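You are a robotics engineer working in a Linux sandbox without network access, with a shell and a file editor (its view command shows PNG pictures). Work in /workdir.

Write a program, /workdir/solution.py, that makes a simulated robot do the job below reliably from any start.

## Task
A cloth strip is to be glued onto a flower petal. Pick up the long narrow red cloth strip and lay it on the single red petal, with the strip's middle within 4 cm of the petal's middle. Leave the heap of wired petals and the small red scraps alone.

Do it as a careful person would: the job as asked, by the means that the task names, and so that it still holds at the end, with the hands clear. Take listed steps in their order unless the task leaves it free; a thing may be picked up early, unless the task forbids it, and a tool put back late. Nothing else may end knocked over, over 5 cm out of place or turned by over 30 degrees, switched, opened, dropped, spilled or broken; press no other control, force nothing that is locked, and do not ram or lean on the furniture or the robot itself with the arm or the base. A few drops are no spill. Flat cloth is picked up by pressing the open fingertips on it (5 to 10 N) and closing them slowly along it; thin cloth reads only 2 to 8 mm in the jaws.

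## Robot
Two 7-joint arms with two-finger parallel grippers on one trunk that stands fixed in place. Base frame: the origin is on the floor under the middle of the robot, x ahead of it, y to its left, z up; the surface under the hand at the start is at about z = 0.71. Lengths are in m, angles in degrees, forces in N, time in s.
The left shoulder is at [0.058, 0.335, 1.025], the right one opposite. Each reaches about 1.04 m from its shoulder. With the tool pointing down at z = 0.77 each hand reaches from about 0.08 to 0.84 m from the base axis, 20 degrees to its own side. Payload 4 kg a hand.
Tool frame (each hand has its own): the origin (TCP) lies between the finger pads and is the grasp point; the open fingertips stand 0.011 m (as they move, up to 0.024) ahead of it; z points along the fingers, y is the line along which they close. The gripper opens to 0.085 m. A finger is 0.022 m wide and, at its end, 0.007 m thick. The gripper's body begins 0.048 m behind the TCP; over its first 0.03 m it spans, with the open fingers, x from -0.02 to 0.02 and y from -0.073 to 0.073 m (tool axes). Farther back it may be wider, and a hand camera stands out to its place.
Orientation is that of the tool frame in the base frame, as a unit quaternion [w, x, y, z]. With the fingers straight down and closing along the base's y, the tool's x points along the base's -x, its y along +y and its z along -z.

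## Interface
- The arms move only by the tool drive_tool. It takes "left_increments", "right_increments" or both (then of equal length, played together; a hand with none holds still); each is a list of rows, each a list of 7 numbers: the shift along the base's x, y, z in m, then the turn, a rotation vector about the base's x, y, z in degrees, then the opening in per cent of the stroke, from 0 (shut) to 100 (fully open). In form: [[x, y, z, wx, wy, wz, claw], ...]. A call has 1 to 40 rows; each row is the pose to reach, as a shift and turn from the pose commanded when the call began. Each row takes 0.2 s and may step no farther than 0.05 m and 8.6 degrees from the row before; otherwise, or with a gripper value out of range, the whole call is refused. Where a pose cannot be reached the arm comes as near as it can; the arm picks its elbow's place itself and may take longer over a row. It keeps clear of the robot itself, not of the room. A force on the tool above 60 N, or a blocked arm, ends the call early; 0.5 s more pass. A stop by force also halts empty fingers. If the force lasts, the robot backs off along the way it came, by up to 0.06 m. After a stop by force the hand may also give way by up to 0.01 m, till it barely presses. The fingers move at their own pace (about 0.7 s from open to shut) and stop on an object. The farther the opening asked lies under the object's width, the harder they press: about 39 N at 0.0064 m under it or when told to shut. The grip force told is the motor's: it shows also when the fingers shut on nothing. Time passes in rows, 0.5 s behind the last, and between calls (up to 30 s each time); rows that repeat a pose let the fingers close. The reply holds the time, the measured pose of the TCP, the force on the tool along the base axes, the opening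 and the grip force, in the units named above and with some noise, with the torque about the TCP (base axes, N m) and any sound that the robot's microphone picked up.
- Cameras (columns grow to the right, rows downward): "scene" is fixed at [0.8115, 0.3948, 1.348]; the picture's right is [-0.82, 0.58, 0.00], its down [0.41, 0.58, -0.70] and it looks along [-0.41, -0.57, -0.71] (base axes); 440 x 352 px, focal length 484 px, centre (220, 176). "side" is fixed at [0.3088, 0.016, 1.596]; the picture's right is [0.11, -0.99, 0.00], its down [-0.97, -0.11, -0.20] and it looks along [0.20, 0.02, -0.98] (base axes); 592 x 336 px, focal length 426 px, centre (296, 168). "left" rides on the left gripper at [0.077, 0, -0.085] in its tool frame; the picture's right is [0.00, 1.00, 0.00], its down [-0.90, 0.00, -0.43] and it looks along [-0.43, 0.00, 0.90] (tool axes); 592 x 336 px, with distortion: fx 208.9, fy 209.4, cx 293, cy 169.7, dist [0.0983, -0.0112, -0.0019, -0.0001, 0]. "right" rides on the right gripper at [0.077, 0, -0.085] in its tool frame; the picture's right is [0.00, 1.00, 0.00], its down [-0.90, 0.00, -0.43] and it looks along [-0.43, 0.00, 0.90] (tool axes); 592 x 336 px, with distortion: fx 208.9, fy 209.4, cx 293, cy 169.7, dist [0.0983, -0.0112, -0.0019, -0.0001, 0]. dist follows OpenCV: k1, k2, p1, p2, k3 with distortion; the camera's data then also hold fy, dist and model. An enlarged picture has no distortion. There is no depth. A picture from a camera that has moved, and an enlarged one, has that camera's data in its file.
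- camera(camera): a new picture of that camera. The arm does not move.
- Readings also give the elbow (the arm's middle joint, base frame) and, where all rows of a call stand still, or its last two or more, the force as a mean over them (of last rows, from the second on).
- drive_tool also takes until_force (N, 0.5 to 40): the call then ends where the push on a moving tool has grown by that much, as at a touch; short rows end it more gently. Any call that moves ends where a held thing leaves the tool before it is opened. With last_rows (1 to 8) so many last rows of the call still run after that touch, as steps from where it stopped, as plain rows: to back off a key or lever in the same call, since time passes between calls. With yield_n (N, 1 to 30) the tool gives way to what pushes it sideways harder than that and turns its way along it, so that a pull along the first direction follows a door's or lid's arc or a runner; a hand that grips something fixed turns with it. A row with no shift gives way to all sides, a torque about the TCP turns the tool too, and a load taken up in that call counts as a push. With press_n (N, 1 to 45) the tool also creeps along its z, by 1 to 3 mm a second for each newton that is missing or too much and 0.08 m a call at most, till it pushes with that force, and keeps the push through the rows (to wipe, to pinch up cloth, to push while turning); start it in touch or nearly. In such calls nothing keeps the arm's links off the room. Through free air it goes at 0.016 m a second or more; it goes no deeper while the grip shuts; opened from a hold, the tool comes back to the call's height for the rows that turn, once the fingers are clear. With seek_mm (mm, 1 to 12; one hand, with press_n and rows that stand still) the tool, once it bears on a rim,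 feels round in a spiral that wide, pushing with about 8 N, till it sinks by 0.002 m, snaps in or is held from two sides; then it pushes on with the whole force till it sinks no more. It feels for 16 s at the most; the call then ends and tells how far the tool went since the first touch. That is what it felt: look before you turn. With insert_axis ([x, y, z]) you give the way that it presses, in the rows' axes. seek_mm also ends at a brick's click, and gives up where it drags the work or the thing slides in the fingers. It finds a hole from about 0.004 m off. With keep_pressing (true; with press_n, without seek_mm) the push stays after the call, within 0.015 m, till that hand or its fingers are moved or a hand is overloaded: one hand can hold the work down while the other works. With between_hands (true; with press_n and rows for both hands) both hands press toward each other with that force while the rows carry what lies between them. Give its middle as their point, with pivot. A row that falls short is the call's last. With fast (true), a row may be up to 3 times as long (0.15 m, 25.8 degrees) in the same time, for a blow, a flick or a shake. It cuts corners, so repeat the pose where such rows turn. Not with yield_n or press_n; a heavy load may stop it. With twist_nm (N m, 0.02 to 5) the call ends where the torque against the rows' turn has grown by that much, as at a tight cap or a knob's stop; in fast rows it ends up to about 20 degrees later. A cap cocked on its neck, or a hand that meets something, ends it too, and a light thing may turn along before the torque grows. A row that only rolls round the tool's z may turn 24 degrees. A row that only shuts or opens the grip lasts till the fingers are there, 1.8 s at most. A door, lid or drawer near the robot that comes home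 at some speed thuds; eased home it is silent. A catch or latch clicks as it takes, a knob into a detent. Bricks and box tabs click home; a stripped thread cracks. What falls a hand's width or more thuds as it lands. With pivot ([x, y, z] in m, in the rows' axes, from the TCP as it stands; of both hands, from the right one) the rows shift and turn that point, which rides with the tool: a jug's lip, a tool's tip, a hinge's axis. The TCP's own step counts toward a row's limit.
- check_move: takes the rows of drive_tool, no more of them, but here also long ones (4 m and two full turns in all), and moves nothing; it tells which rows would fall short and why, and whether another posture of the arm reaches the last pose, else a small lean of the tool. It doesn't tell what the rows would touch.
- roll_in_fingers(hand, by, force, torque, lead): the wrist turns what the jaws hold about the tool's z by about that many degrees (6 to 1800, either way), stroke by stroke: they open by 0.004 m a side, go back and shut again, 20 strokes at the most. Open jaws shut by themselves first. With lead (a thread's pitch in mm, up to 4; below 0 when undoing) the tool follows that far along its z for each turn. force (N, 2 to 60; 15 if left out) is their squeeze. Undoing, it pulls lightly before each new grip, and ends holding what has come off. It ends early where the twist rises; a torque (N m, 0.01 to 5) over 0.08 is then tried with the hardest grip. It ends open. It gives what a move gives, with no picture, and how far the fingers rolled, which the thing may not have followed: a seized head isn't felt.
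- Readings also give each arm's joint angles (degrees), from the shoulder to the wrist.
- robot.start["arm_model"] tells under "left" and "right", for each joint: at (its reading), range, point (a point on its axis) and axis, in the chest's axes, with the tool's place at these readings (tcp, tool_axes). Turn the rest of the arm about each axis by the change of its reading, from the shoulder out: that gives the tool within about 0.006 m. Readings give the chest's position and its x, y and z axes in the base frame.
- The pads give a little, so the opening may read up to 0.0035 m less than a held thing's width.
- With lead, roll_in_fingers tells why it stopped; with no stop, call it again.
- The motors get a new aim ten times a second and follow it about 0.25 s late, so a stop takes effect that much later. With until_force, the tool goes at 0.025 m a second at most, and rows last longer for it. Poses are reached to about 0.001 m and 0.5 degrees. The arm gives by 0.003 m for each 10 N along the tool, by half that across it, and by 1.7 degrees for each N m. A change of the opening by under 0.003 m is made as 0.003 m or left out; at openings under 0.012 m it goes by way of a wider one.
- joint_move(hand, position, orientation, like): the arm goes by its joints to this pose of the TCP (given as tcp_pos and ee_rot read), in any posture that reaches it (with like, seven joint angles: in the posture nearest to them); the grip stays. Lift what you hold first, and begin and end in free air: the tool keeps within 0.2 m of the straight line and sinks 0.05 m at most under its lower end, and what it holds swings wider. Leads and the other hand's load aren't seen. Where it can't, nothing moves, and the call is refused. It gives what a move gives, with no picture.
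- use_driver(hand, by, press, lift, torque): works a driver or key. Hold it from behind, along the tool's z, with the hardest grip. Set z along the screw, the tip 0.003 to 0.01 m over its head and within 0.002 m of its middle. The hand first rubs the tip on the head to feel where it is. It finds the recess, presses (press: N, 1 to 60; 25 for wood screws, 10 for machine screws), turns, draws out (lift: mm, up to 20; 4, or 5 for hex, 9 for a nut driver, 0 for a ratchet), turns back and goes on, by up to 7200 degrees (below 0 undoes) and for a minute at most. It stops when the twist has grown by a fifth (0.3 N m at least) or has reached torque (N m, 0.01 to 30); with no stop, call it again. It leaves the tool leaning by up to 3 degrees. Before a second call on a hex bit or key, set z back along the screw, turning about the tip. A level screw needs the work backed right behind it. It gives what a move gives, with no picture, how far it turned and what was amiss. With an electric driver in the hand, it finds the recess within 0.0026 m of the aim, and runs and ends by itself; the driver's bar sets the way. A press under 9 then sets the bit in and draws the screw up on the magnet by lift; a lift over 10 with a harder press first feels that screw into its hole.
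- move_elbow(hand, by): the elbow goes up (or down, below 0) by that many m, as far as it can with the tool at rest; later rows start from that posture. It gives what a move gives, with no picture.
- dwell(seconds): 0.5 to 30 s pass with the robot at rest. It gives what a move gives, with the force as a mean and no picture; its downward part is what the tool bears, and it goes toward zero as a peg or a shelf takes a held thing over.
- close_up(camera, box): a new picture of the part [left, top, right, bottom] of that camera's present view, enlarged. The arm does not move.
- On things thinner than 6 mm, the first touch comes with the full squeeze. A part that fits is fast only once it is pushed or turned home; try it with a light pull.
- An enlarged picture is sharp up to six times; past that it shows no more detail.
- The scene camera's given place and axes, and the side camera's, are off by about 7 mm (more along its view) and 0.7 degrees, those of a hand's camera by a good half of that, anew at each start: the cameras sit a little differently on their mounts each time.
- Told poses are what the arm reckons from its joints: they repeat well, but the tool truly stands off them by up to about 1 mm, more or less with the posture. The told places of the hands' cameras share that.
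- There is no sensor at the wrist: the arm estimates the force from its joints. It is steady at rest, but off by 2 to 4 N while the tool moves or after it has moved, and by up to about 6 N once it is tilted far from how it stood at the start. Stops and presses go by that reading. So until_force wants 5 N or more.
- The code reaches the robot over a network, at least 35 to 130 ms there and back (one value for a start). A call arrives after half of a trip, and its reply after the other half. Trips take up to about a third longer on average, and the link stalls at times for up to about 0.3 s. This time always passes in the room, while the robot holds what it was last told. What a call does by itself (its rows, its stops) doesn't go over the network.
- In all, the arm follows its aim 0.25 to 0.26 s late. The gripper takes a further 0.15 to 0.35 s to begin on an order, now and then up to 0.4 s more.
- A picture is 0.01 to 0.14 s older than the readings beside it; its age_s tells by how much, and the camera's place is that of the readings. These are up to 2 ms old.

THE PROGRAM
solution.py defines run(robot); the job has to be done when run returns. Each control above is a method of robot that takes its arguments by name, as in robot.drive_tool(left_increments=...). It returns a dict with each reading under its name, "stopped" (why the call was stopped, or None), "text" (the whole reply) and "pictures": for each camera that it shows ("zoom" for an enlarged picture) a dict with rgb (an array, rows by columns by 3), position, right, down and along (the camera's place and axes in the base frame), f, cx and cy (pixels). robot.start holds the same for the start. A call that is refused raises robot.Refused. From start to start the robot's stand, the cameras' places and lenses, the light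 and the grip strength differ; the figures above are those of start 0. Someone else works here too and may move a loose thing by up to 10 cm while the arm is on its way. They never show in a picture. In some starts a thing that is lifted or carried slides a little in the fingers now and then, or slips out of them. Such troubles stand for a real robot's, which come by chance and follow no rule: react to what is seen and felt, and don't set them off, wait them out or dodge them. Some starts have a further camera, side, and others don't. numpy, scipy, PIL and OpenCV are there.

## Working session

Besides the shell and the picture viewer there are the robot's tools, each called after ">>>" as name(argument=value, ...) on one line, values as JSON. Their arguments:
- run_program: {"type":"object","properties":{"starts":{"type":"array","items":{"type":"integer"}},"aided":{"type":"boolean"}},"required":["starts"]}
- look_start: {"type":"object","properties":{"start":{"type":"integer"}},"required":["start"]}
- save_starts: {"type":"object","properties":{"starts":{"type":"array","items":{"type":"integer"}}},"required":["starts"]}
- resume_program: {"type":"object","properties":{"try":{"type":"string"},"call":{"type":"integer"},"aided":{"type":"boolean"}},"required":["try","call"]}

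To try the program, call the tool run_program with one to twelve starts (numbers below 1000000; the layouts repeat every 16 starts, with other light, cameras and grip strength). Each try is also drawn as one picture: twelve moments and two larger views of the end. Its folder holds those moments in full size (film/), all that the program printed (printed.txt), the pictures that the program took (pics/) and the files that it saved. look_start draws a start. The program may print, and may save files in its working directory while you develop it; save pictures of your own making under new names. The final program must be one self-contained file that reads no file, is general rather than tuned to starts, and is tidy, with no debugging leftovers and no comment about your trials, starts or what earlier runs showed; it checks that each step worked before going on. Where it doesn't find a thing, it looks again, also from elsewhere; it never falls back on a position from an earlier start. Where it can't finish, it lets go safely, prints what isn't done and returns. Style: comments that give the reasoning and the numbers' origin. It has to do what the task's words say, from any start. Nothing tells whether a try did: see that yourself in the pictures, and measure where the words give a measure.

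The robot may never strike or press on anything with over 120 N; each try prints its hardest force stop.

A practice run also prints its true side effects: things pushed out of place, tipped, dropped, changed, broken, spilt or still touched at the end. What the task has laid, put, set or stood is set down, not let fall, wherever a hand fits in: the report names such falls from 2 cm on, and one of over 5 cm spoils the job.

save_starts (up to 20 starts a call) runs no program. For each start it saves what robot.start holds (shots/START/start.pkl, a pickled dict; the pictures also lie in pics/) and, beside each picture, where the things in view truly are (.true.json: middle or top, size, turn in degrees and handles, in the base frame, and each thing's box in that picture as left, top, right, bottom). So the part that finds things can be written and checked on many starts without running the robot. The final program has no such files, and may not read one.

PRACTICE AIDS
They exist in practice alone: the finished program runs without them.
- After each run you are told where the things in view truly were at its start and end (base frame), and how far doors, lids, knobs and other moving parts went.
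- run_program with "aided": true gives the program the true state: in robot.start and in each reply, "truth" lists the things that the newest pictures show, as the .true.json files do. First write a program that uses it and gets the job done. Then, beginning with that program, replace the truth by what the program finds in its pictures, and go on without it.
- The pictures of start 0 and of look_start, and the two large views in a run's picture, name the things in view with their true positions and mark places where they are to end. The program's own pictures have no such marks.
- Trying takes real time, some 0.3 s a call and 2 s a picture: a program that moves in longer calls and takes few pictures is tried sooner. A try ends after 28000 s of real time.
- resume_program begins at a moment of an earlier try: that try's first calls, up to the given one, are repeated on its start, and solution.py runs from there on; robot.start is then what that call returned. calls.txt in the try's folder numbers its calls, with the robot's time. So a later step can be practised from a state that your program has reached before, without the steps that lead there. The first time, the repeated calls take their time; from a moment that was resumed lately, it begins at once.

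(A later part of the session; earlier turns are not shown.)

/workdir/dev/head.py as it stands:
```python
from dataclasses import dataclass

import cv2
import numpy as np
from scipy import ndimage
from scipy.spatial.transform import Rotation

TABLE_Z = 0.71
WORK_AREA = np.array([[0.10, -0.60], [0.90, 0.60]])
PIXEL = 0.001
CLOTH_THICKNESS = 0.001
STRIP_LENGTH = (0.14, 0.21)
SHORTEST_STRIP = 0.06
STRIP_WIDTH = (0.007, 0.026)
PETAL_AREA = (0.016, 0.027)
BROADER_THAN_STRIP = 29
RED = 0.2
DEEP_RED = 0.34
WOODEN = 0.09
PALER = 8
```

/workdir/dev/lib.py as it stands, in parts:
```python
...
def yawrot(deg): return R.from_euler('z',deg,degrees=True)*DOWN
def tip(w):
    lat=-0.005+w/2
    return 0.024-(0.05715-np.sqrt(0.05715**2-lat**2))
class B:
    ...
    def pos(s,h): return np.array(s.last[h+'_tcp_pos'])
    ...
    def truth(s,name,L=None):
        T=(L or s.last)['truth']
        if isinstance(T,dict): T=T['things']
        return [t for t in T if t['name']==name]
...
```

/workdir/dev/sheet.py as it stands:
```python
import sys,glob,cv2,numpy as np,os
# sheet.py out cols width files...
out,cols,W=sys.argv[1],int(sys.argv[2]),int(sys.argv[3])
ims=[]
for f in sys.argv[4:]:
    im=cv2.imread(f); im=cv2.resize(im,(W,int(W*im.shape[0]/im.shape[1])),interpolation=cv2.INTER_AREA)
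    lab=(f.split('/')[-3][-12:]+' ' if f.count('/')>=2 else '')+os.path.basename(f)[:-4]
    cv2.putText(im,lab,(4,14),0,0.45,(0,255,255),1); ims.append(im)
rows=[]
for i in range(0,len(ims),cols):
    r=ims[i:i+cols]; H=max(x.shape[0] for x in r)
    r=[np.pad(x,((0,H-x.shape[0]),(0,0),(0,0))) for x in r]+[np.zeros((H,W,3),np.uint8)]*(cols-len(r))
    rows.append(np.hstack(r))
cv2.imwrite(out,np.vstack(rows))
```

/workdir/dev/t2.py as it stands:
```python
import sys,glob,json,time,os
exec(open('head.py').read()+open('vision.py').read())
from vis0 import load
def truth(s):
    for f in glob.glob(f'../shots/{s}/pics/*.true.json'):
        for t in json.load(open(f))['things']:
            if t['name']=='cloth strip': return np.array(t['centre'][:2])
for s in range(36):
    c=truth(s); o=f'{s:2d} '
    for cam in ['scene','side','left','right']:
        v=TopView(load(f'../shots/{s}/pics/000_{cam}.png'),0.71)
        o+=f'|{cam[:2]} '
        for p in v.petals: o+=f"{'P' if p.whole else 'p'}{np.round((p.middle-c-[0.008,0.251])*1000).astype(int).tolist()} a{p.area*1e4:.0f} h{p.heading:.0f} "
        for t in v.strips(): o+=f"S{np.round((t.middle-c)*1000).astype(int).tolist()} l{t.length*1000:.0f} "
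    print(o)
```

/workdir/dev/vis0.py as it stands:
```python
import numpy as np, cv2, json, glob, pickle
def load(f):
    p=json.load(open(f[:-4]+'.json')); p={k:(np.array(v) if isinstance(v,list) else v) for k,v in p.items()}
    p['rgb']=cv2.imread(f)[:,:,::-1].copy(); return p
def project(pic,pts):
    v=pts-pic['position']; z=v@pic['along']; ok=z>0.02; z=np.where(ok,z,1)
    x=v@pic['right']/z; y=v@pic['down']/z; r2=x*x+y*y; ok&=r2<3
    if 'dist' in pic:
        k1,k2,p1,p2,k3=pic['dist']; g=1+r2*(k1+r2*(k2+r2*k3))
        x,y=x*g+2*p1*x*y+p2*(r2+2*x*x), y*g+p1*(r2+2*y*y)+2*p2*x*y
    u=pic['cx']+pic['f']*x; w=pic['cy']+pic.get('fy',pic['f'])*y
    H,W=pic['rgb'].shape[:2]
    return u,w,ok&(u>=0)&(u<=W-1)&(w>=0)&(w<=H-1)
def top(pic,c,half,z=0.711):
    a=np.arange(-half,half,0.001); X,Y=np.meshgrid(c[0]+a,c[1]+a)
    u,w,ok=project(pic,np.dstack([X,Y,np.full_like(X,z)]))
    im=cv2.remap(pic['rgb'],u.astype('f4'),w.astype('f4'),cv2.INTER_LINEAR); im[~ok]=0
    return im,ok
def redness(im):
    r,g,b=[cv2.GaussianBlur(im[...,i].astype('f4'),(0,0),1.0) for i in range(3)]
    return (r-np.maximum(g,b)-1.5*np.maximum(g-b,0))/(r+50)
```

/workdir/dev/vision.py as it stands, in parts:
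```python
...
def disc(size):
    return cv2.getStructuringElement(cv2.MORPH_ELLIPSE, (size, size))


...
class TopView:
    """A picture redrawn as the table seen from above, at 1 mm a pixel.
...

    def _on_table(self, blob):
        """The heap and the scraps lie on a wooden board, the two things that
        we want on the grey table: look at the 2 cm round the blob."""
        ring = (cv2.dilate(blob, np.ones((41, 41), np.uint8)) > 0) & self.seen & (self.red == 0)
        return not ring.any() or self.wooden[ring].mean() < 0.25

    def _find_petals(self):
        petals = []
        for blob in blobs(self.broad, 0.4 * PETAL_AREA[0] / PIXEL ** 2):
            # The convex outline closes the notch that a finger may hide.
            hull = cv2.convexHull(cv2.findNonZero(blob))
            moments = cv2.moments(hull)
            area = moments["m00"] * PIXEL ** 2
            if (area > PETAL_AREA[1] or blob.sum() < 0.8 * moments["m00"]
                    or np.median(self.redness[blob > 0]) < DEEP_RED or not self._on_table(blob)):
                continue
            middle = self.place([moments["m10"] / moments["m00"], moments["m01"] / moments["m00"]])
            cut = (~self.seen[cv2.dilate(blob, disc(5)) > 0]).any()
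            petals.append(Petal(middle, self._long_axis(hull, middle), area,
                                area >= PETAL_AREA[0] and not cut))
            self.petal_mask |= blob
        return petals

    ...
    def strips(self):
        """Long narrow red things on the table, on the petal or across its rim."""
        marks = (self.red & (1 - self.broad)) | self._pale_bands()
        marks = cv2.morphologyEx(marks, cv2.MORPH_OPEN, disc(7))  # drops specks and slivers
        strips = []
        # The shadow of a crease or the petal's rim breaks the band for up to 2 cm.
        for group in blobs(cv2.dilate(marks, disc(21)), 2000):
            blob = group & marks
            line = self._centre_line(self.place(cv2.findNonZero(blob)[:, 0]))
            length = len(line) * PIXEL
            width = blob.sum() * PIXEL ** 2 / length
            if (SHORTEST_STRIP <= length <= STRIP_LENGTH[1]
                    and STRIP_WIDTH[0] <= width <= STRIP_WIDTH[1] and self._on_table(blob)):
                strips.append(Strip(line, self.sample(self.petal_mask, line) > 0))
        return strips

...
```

View /workdir/runs/006_start0/film.png

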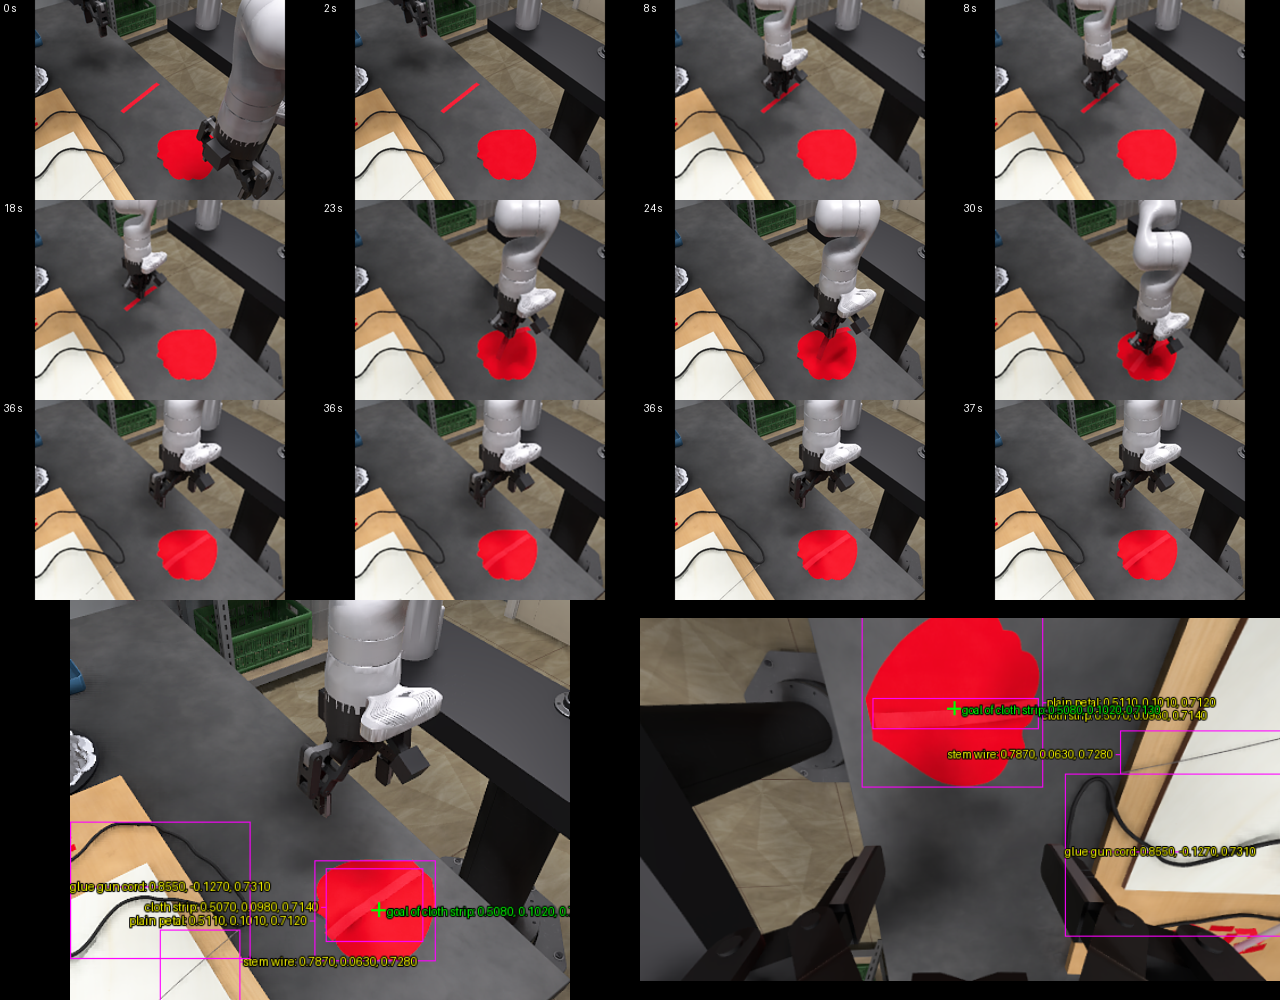

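```bash
cd /workdir/dev && python3 - <<'EOF'
s=open('vision.py').read()
old=s[s.index("    def _on_table(self, blob):"):s.index("    def _find_petals(self):")]
new='''    def _on_table(self, blob):
        """The heap and the scraps lie on a wooden board, the two things that
        we want on the grey table: look at the 2 cm round the blob."""
        ring = cv2.dilate(blob, np.ones((41, 41), np.uint8)) > 0
        ring &= self.seen & (cv2.dilate(self.red, disc(9)) == 0)  # less the blurred edges
        return not ring.any() or self.wooden[ring].mean() < 0.1

    def _is_cut(self, blob):
        return bool((~self.seen[cv2.dilate(blob, disc(9)) > 0]).any())

'''
s=s.replace(old,new)
s=s.replace("""            cut = (~self.seen[cv2.dilate(blob, disc(5)) > 0]).any()
""","")
s=s.replace("area >= PETAL_AREA[0] and not cut))","area >= PETAL_AREA[0] and not self._is_cut(blob)))")
s=s.replace("""                    and STRIP_WIDTH[0] <= width <= STRIP_WIDTH[1] and self._on_table(blob)):""","""                    and STRIP_WIDTH[0] <= width <= STRIP_WIDTH[1]
                    and np.median(self.redness[blob > 0]) > STRIP_RED
                    and not self._is_cut(blob) and self._on_table(blob)):""")
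open('vision.py','w').write(s)
h=open('head.py').read()
h=h.replace("PETAL_AREA = (0.016, 0.027)","PETAL_AREA = (0.019, 0.027)").replace("DEEP_RED = 0.34","DEEP_RED = 0.34\nSTRIP_RED = 0.26")
open('head.py','w').write(h)
EOF
time python3 t2.py
cat > t4.py <<'EOF'
import sys,glob,json,time,os,re
exec(open('head.py').read()+open('vision.py').read())
from vis0 import load
for s in [0,1,3,4,5,6,7,8,9,10,11,15]:
    print('start',s)
    for f in sorted(glob.glob(f'../runs/006_start{s}/pics/*.png')):
        n=os.path.basename(f)[:-4]
        if n[:3] not in sys.argv[1].split(','): continue
        v=TopView(load(f),0.71); o='  '+n+' '
        for p in v.petals: o+=f"{'P' if p.whole else 'p'}{np.round((p.middle)*1000).astype(int).tolist()} a{p.area*1e4:.0f} h{p.heading:.0f} "
        for t in v.strips(): o+=f"S{np.round((t.middle)*1000).astype(int).tolist()} l{t.length*1000:.0f} on{t.on_petal.mean():.2f} "
        print(o)
EOF
python3 t4.py 007,022,023,027,033,034,037,038,040
```

```text
 0 |sc P[6, -13] a196 h90 S[-7, -13] l181 |si P[2, 3] a227 h20 S[1, 4] l177 |le p[10, 0] a218 h88 |ri 
 1 |sc P[-5, 6] a234 h20 S[-7, 2] l182 |si P[3, 4] a232 h20 S[2, 4] l179 |le |ri p[41, -28] a82 h60 
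 2 |sc P[-8, 3] a228 h20 S[-10, 1] l178 |si P[1, -2] a230 h19 S[-1, -1] l178 |le |ri 
 3 |sc P[5, -14] a219 h21 S[3, -12] l177 |si P[5, 8] a235 h20 S[6, 7] l180 |le p[1, 1] a225 h27 |ri p[16, -33] a117 h48 
 4 |sc P[-2, -2] a227 h21 S[-1, -2] l179 |si P[2, -8] a230 h20 S[3, -10] l179 |le |ri 
 5 |sc P[2, 14] a235 h20 S[4, 13] l180 S[414, 673] l94 |si P[3, -4] a231 h19 S[2, -5] l179 |le p[2, -3] a227 h22 |ri 
 6 |sc P[6, -4] a228 h22 S[8, -5] l180 |si P[4, -3] a229 h20 S[4, -1] l178 |le p[5, -6] a211 h90 |ri p[21, -37] a121 h47 
 7 |sc P[8, 7] a233 h20 S[6, 7] l178 |si P[10, 9] a235 h19 S[9, 9] l180 |le |ri 
 8 |sc P[8, -6] a229 h23 S[9, -4] l180 |si P[7, 4] a231 h19 S[7, 4] l179 |le p[20, 3] a167 h98 |ri p[31, -23] a128 h53 
 9 |sc p[-4, -1] a204 h9 S[2, 9] l173 |si P[-5, -4] a228 h19 S[-4, -3] l177 |le P[2, 3] a229 h19 |ri 
10 |sc P[-14, 6] a238 h21 S[-13, 0] l181 |si P[5, 14] a230 h19 S[4, 15] l177 |le p[25, 2] a168 h97 |ri 
11 |sc P[-1, 23] a248 h21 S[-1, 15] l183 |si p[-6, 2] a227 h20 S[-8, 2] l177 |le p[36, -4] a124 h99 |ri 
12 |sc P[-4, -13] a222 h20 S[-5, -9] l176 |si P[-1, -1] a231 h20 S[-1, -2] l179 |le p[24, -2] a179 h97 |ri 
13 |sc P[5, -5] a224 h21 S[7, -4] l176 |si P[9, 0] a236 h20 S[8, -1] l180 |le p[35, -2] a109 h98 |ri 
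14 |sc P[7, -24] a217 h22 S[20, -14] l149 |si P[6, 7] a234 h20 S[7, 5] l180 |le p[6, -3] a225 h22 |ri 
15 |sc P[-8, -14] a228 h20 S[-7, -13] l177 |si P[2, 3] a235 h19 S[1, 1] l179 |le p[5, -1] a220 h27 |ri 
16 |sc P[-3, 7] a229 h20 S[-5, 9] l177 |si P[4, 3] a236 h19 S[4, 2] l180 |le p[18, 0] a188 h96 |ri 
17 |sc P[11, -6] a227 h21 S[9, -4] l178 |si P[3, 1] a231 h20 S[4, 1] l179 |le p[21, 2] a164 h98 |ri 
18 |sc P[-12, 9] a225 h19 S[-14, 11] l179 |si P[3, 4] a233 h19 S[0, 4] l179 |le |ri 
19 |sc P[2, 0] a224 h21 S[5, 2] l176 |si P[0, -2] a228 h19 S[-1, 0] l177 |le p[7, -7] a214 h91 |ri p[24, -30] a86 h40 
20 |sc P[-1, -16] a226 h20 S[-2, -15] l178 |si P[-7, 3] a234 h20 S[-7, 2] l179 |le p[24, 2] a168 h98 |ri 
21 |sc P[-8, -2] a242 h21 S[-7, -9] l185 |si P[4, -6] a232 h19 S[4, -7] l179 |le p[34, -1] a142 h99 |ri 
22 |sc P[16, -2] a239 h19 S[12, -2] l182 |si p[1, -1] a231 h21 S[3, 0] l178 |le p[4, 3] a214 h28 |ri 
23 |sc P[13, 7] a225 h21 S[14, 10] l167 |si P[6, 10] a235 h20 S[6, 8] l180 |le |ri 
24 |sc P[-16, 14] a243 h21 S[-14, 10] l181 |si P[-9, -2] a238 h20 S[-10, -3] l181 |le p[31, 0] a134 h98 |ri 
25 |sc P[-21, 7] a244 h20 S[-24, 0] l187 |si P[-2, -3] a230 h19 S[-1, -3] l178 |le p[16, 1] a196 h101 |ri p[21, -35] a110 h45 
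26 |sc P[4, -7] a231 h19 S[5, -8] l177 |si P[4, 6] a231 h20 S[5, 5] l179 |le |ri 
27 |sc P[-3, -2] a229 h22 S[3, -1] l167 |si P[4, 2] a226 h20 S[4, 4] l176 |le p[39, -3] a110 h98 |ri 
28 |sc P[0, -10] a228 h20 S[8, -8] l160 |si P[1, 4] a234 h20 S[2, 4] l180 |le |ri 
29 |sc P[4, 18] a239 h20 S[5, 16] l180 |si P[-3, -5] a230 h20 S[-5, -4] l178 |le p[20, -1] a197 h97 |ri 
30 |sc P[-3, -2] a226 h18 S[-6, 1] l177 |si P[14, 1] a245 h19 S[12, -1] l185 |le p[1, -1] a225 h25 |ri S[0, 8] l183 
31 |sc P[2, 0] a225 h21 S[2, 2] l178 |si P[7, 9] a233 h20 S[5, 9] l179 |le p[36, 2] a115 h98 |ri 
32 |sc P[0, -3] a226 h20 S[-2, -4] l179 |si P[7, -9] a226 h20 S[6, -7] l177 |le p[-1, -7] a222 h87 |ri p[24, -49] a87 h36 S[1, -7] l168 
33 |sc P[14, 11] a224 h19 |si P[4, 2] a230 h20 S[3, 3] l179 |le |ri 
34 |sc P[-7, -5] a224 h21 S[-8, -5] l178 |si P[9, 0] a233 h20 S[8, -1] l179 |le p[19, -1] a170 h98 |ri 
35 |sc P[-13, 21] a226 h21 S[-11, 19] l175 S[56, 233] l62 S[-40, 334] l67 |si P[-5, -2] a227 h19 S[-5, -1] l177 |le P[-1, 1] a222 h20 S[-1, 6] l174 |ri 
start 0
  007_right S[504, -151] l174 on0.00 
  022_right P[510, 99] a222 h23 S[537, 48] l108 on1.00 S[442, 124] l137 on1.00 
  023_left P[512, 101] a238 h18 S[519, 36] l136 on0.91 
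  027_right P[512, 97] a219 h20 S[513, 93] l160 on0.97 
  033_right P[512, 99] a223 h16 S[509, 94] l172 on1.00 
  034_left P[512, 102] a238 h14 S[508, 94] l178 on0.98 
  037_right p[511, 96] a218 h15 S[508, 94] l169 on1.00 
  038_scene P[503, 91] a232 h16 S[499, 85] l173 on1.00 
  040_zoom p[511, 96] a216 h14 S[509, 94] l168 on1.00 
start 1
  007_right S[401, -150] l170 on0.00 
  022_right P[410, 103] a204 h20 S[395, 51] l177 on1.00 
  023_left P[416, 97] a239 h19 S[425, 34] l163 on1.00 
  027_right p[410, 111] a176 h21 
  034_right P[406, 101] a214 h17 S[403, 99] l171 on1.00 
  037_right p[406, 97] a210 h13 S[407, 91] l165 on1.00 
  038_scene P[399, 107] a236 h16 S[399, 104] l170 on1.00 
  040_zoom p[406, 97] a208 h14 S[405, 95] l163 on1.00 
start 3
  007_right S[499, -146] l168 on0.00 
  022_right P[509, 107] a198 h21 S[499, 61] l172 on1.00 S[484, 166] l109 on1.00 
  023_left P[508, 102] a234 h18 S[519, 40] l146 on1.00 
  027_right p[508, 117] a160 h21 
  033_right P[503, 105] a207 h19 S[507, 103] l166 on0.96 
  034_left P[501, 103] a234 h16 S[501, 97] l168 on0.96 
  037_right p[503, 99] a202 h17 S[507, 102] l167 on0.96 
  038_scene P[509, 88] a215 h4 S[510, 85] l170 on0.96 
  040_zoom p[503, 99] a201 h17 S[507, 96] l167 on0.96 
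start 4
  007_right S[401, -153] l174 on0.00 
  022_right P[409, 100] a216 h21 S[440, 59] l178 on1.00 S[383, 164] l105 on1.00 
  023_left P[407, 104] a224 h20 S[440, 64] l154 on1.00 S[377, 167] l115 on1.00 
  027_right P[408, 98] a219 h20 
  033_right P[408, 97] a223 h19 S[408, 106] l181 on0.96 
  037_right p[408, 95] a220 h18 S[411, 94] l175 on0.97 
  038_scene P[406, 98] a229 h19 S[402, 100] l173 on1.00 
  040_zoom p[408, 95] a218 h18 S[411, 93] l174 on0.97 
start 5
  007_right S[458, -151] l178 on0.00 
  022_right P[465, 99] a233 h21 S[447, 42] l186 on0.94 S[480, 151] l158 on1.00 
  023_left P[460, 96] a233 h20 S[461, 45] l206 on1.00 
  027_right P[466, 87] a268 h81 
  033_right P[464, 98] a232 h18 S[462, 97] l171 on1.00 
  034_left P[458, 94] a236 h17 S[454, 98] l178 on1.00 
  037_right p[465, 95] a223 h16 S[463, 97] l168 on1.00 
  038_scene p[437, 133] a147 h32 S[427, 113] l111 on1.00 
  040_zoom p[465, 96] a221 h17 S[467, 96] l175 on0.97 
start 6
  007_right S[498, -153] l171 on0.00 
  022_right P[506, 101] a205 h21 S[485, 53] l163 on1.00 
  023_left P[507, 93] a236 h16 S[522, 39] l151 on1.00 S[464, 151] l62 on1.00 
  027_right P[507, 104] a192 h21 
  033_right P[501, 97] a215 h16 S[539, 96] l90 on1.00 
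  034_left P[502, 93] a239 h13 S[499, 87] l182 on1.00 
  037_right p[501, 93] a213 h14 S[502, 93] l164 on1.00 
  038_scene P[509, 96] a230 h18 S[508, 93] l170 on1.00 
  040_zoom p[501, 93] a211 h15 S[501, 88] l165 on1.00 
start 7
  007_right S[398, -151] l177 on0.00 
  022_right P[407, 103] a221 h20 S[384, 61] l88 on0.92 
  023_left P[408, 103] a226 h19 S[395, 58] l83 on1.00 
  027_right P[407, 111] a197 h21 S[408, 74] l160 on0.37 
  033_right P[401, 101] a228 h19 S[409, 96] l167 on0.96 
  034_left P[403, 103] a230 h16 S[407, 96] l160 on1.00 
  037_right p[401, 99] a218 h17 S[409, 97] l166 on0.96 
  038_scene p[852, 353] a125 h64 
  040_zoom p[401, 99] a217 h16 S[409, 97] l166 on0.96 
start 8
  007_right S[447, -159] l184 on0.00 
  022_right P[450, 93] a252 h22 S[490, 37] l138 on1.00 S[429, 164] l110 on1.00 
  023_left P[459, 105] a229 h20 S[441, 44] l202 on1.00 
  027_right 
  033_right P[453, 92] a247 h19 S[456, 91] l180 on0.97 
  034_left P[459, 104] a232 h17 S[455, 98] l176 on1.00 
  037_right p[453, 92] a234 h18 S[456, 91] l179 on0.96 
  038_scene P[467, 95] a231 h19 S[463, 93] l175 on1.00 
  040_zoom p[453, 92] a232 h18 S[456, 92] l179 on0.96 
start 9
  007_right S[500, -153] l178 on0.00 
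  022_right P[506, 99] a231 h24 S[535, 41] l150 on1.00 S[448, 140] l197 on1.00 
  023_left P[510, 102] a232 h18 S[523, 38] l146 on1.00 
  027_right P[508, 94] a246 h76 
  033_right P[502, 98] a232 h19 S[505, 96] l177 on0.96 
  034_left P[504, 101] a231 h16 S[500, 98] l177 on1.00 
  037_right p[501, 95] a220 h18 S[504, 98] l176 on0.96 
  038_scene p[498, 101] a209 h11 S[499, 99] l162 on1.00 
  040_zoom p[502, 95] a219 h18 S[504, 92] l176 on0.95 
start 10
  007_right S[403, -149] l175 on0.00 
  022_right P[411, 102] a222 h22 S[434, 48] l145 on1.00 S[355, 144] l187 on1.00 
  023_left P[415, 103] a229 h19 S[396, 42] l202 on1.00 
  027_right P[414, 103] a215 h20 
  033_right P[409, 100] a225 h19 S[408, 102] l168 on1.00 
  034_left P[411, 102] a232 h16 S[407, 101] l176 on1.00 
  037_right p[409, 97] a217 h17 S[407, 99] l166 on1.00 
  038_scene P[391, 106] a236 h18 S[389, 109] l172 on1.00 
  040_zoom p[409, 97] a216 h17 S[407, 99] l166 on1.00 
start 11
  022_right P[460, 109] a225 h21 
  023_left P[462, 94] a238 h18 S[468, 34] l151 on1.00 S[437, 164] l120 on1.00 
  027_right P[461, 103] a244 h76 
  033_right P[451, 108] a231 h18 S[453, 101] l156 on1.00 S[401, 159] l72 on1.00 
  034_left P[453, 93] a239 h16 S[457, 83] l161 on0.96 
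  037_right p[450, 103] a214 h15 S[453, 101] l158 on1.00 
  038_scene 
  040_zoom p[450, 103] a212 h14 S[453, 99] l158 on1.00 
start 15
  007_right S[446, -148] l179 on0.00 
  022_right P[457, 105] a228 h19 
  023_left P[462, 100] a233 h19 S[471, 41] l154 on1.00 S[507, 108] l86 on1.00 S[435, 167] l112 on1.00 
  027_right 
  033_right P[456, 104] a233 h18 S[452, 102] l174 on0.99 
  034_left P[461, 100] a232 h16 
  037_right p[456, 99] a218 h14 S[455, 97] l168 on1.00 
  038_scene P[450, 87] a226 h19 S[453, 88] l175 on0.96 
  040_zoom p[456, 99] a216 h15 S[460, 96] l175 on0.96 
real	0m12.432s
user	0m12.233s
sys	0m0.923s
```

```bash
cd /workdir && ls runs/006_start11/pics/*.png | xargs -n1 basename | tr '\n' ' '; echo; ls runs/006_start1/pics/*.png | xargs -n1 basename | tr '\n' ' '; python3 dev/sheet.py dev/a.png 3 520 runs/006_start11/pics/007_right.png runs/006_start11/pics/038_scene.png runs/006_start7/pics/038_scene.png runs/006_start15/pics/034_left.png runs/006_start15/pics/027_right.png runs/006_start8/pics/027_right.png runs/006_start6/pics/033_right.png runs/006_start11/pics/033_right.png runs/006_start9/pics/022_right.png
```

```text
000_left.png 000_right.png 000_scene.png 000_side.png 002_left.png 003_scene.png 005_right.png 008_right.png 010_right.png 014_right.png 016_right.png 019_right.png 020_left.png 022_right.png 023_left.png 024_scene.png 027_right.png 031_right.png 033_right.png 034_left.png 037_right.png 038_scene.png 039_right.png 040_zoom.png 041_left.png 042_zoom.png 
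000_left.png 000_right.png 000_scene.png 000_side.png 002_left.png 003_scene.png 005_right.png 007_right.png 010_right.png 013_right.png 016_right.png 018_right.png 019_left.png 022_right.png 023_left.png 024_scene.png 027_right.png 032_right.png 034_right.png 035_left.png 037_right.png 038_scene.png 039_right.png 040_zoom.png 041_left.png 042_zoom.png [ WARN:0@0.006] global loadsave.cpp:275 findDecoder imread_('runs/006_start11/pics/007_right.png'): can't open/read file: check file path/integrity
Traceback (most recent call last):
  File "/workdir/dev/sheet.py", line 6, in <module>
    im=cv2.imread(f); im=cv2.resize(im,(W,int(W*im.shape[0]/im.shape[1])),interpolation=cv2.INTER_AREA)
                                                ^^^^^^^^
AttributeError: 'NoneType' object has no attribute 'shape'
```

View /workdir/dev/a.png

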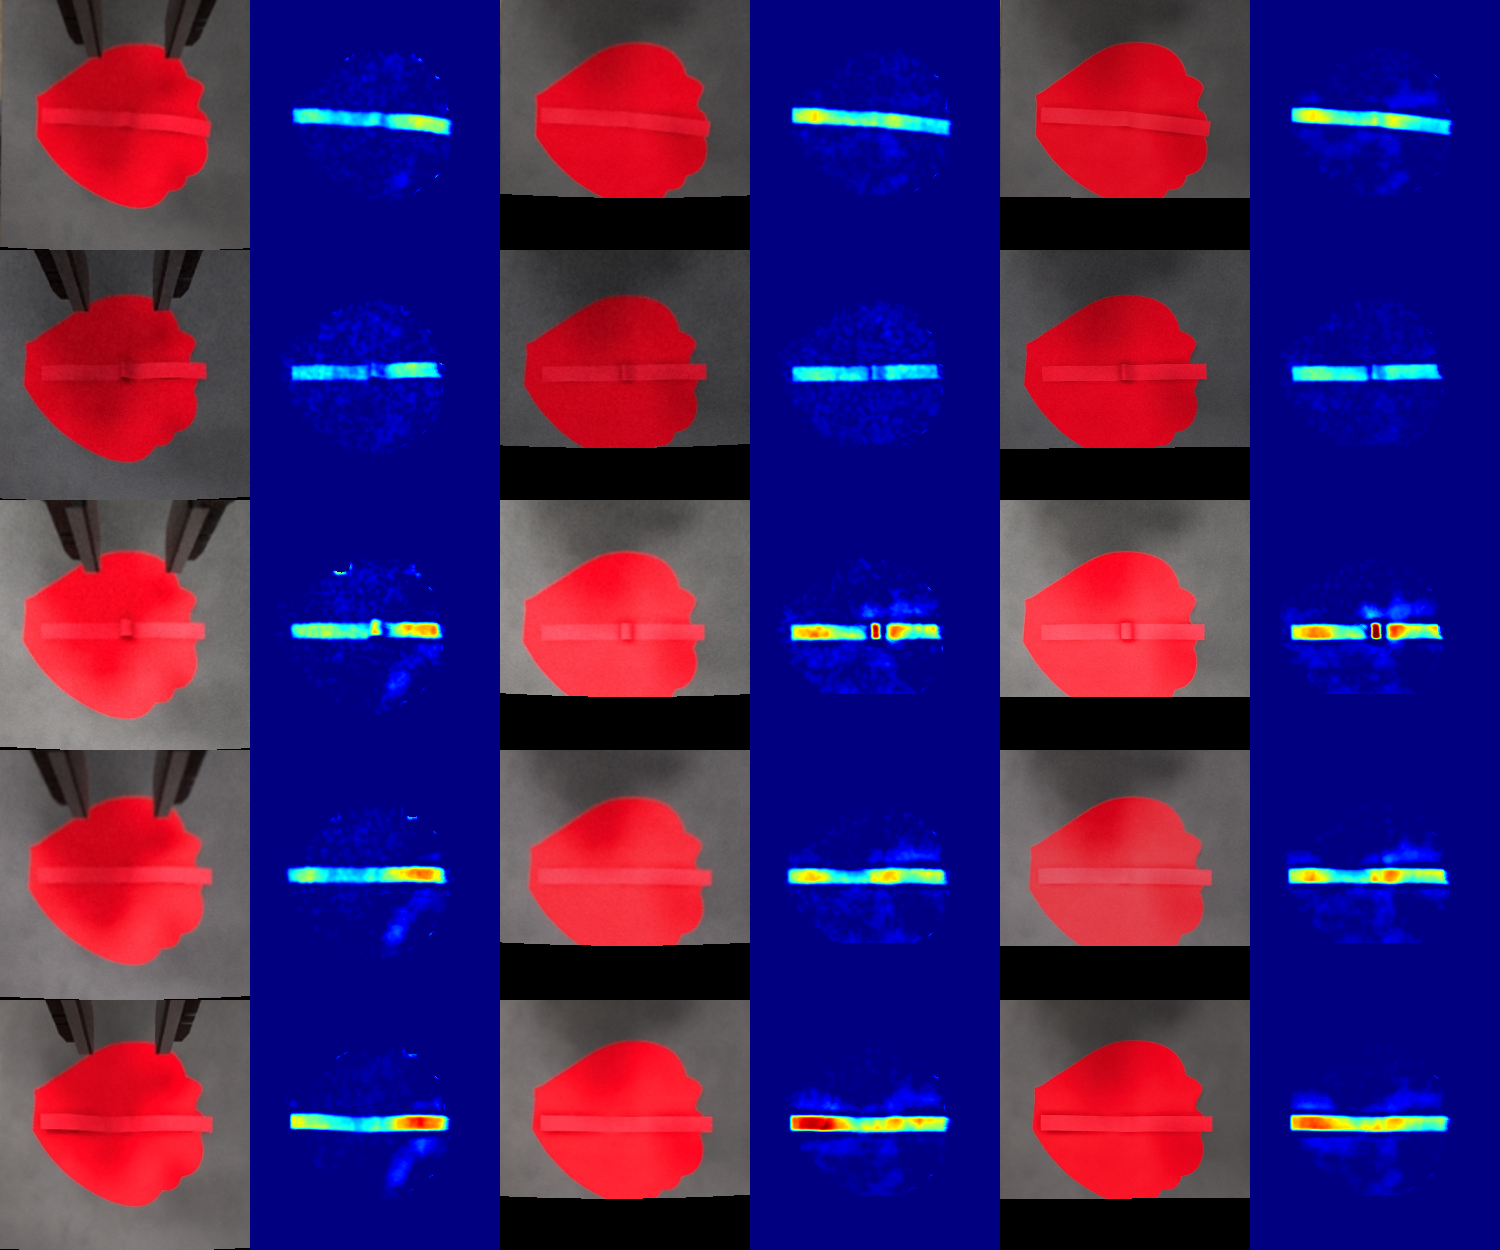

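```bash
cd /workdir && python3 dev/sheet.py dev/a.png 3 480 runs/006_start11/pics/008_right.png runs/006_start11/pics/038_scene.png runs/006_start7/pics/038_scene.png runs/006_start15/pics/034_left.png runs/006_start15/pics/027_right.png runs/006_start8/pics/027_right.png runs/006_start6/pics/033_right.png runs/006_start11/pics/033_right.png runs/006_start9/pics/022_right.png
```

```text
(no output)
```

View /workdir/dev/a.png

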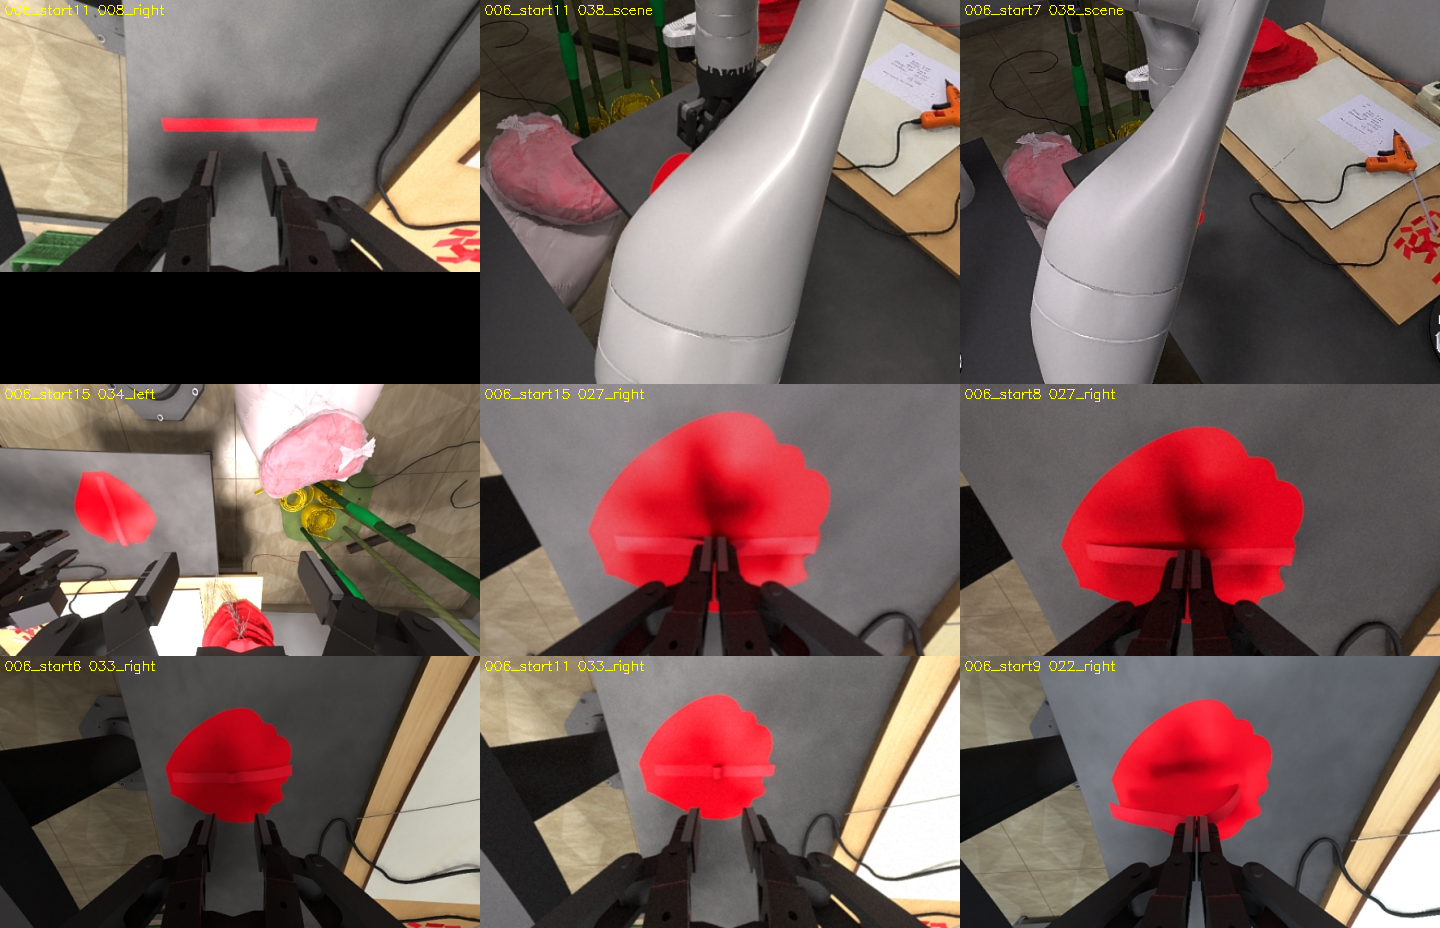

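```bash
cd /workdir && cat > dev/e5.py <<'EOF'
def run(robot):
    b=B(robot); h='right'; T=0.71
    import builtins
    def quiet(f,*a,**k):
        p=builtins.print; builtins.print=lambda *x,**y:None
        try: return f(*a,**k)
        finally: builtins.print=p
    def strip():
        r=robot.camera(camera='right'); st=b.truth('cloth strip',r)[0]; oc=np.array(st['own_corners']); d=oc[0]-oc[1]; d[2]=0; d/=np.linalg.norm(d)
        if d[0]<0: d=-d
        return np.array(st['centre']),np.degrees(np.arctan2(d[1],d[0]))-90,d,st
    quiet(b.move,'left',[0.36,0.40,1.0])
    quiet(b.move,h,[0.42,-0.08,0.98])
    for k in range(2):
        quiet(b.drive,h,[[0,0,0,0,0,0,0]]*3); print('empty',b.last['right_opening'],b.last['right_grip_force'],robot.dwell(seconds=0.5)['right_opening'])
        quiet(b.drive,h,[[0,0,0,0,0,0,35]]*2)
    for x in (0.32,0.41,0.5,0.6):
        d=np.array([x,0.21,0.81])-b.pos(h)
        print(x,robot.check_move(right_increments=[[0,0,0,0,0,-70,35],[*map(float,d),0,0,-70,35]])['text'][:260])
    w=0.03
    for off in (0.008,-0.011,0.014,-0.017,0.03):
        g,yaw,d,_=strip(); g=g+off*np.array([-d[1],d[0],0])
        quiet(b.move,h,[g[0],g[1],T+0.10],yawrot(yaw),claw=w/0.085*100)
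        quiet(b.move,h,[g[0],g[1],T+tip(w)+0.012],yawrot(yaw))
        quiet(b.move,h,[g[0],g[1],T+tip(w)-0.008],step=0.002,until_force=5)
        quiet(b.drive,h,[[0,0,0,0,0,0,b.claw[h]]]*5,press_n=7)
        c0=b.claw[h]; n=8
        quiet(b.drive,h,[[0,0,0,0,0,0,c0*max(0,1-i/n)] for i in range(1,n+4)],press_n=7)
        p=b.pos(h); o=b.last['right_opening']
        quiet(b.move,h,p+[0,0,0.08],step=0.01)
        st=strip()[3]
        print('off',off,'closed',o,'lifted',b.last['right_opening'],b.last['stopped'],st['centre'])
        quiet(b.move,h,p+[0,0,0.010],step=0.006)
        quiet(b.move,h,p+[0,0,-0.006],step=0.002,until_force=5)
        quiet(b.drive,h,[[0,0,0,0,0,0,7+(c0+7-7)*min(1,i/n)] for i in range(1,n+2)],press_n=4)
        quiet(b.move,h,b.pos(h)+[0,0,0.12],step=0.02)
        g,yaw,d,st=strip(); print('   laid',g,round(yaw,1),st['top_z'])
EOF
cat dev/lib.py dev/e5.py > solution.py
```

```text
(no output)
```

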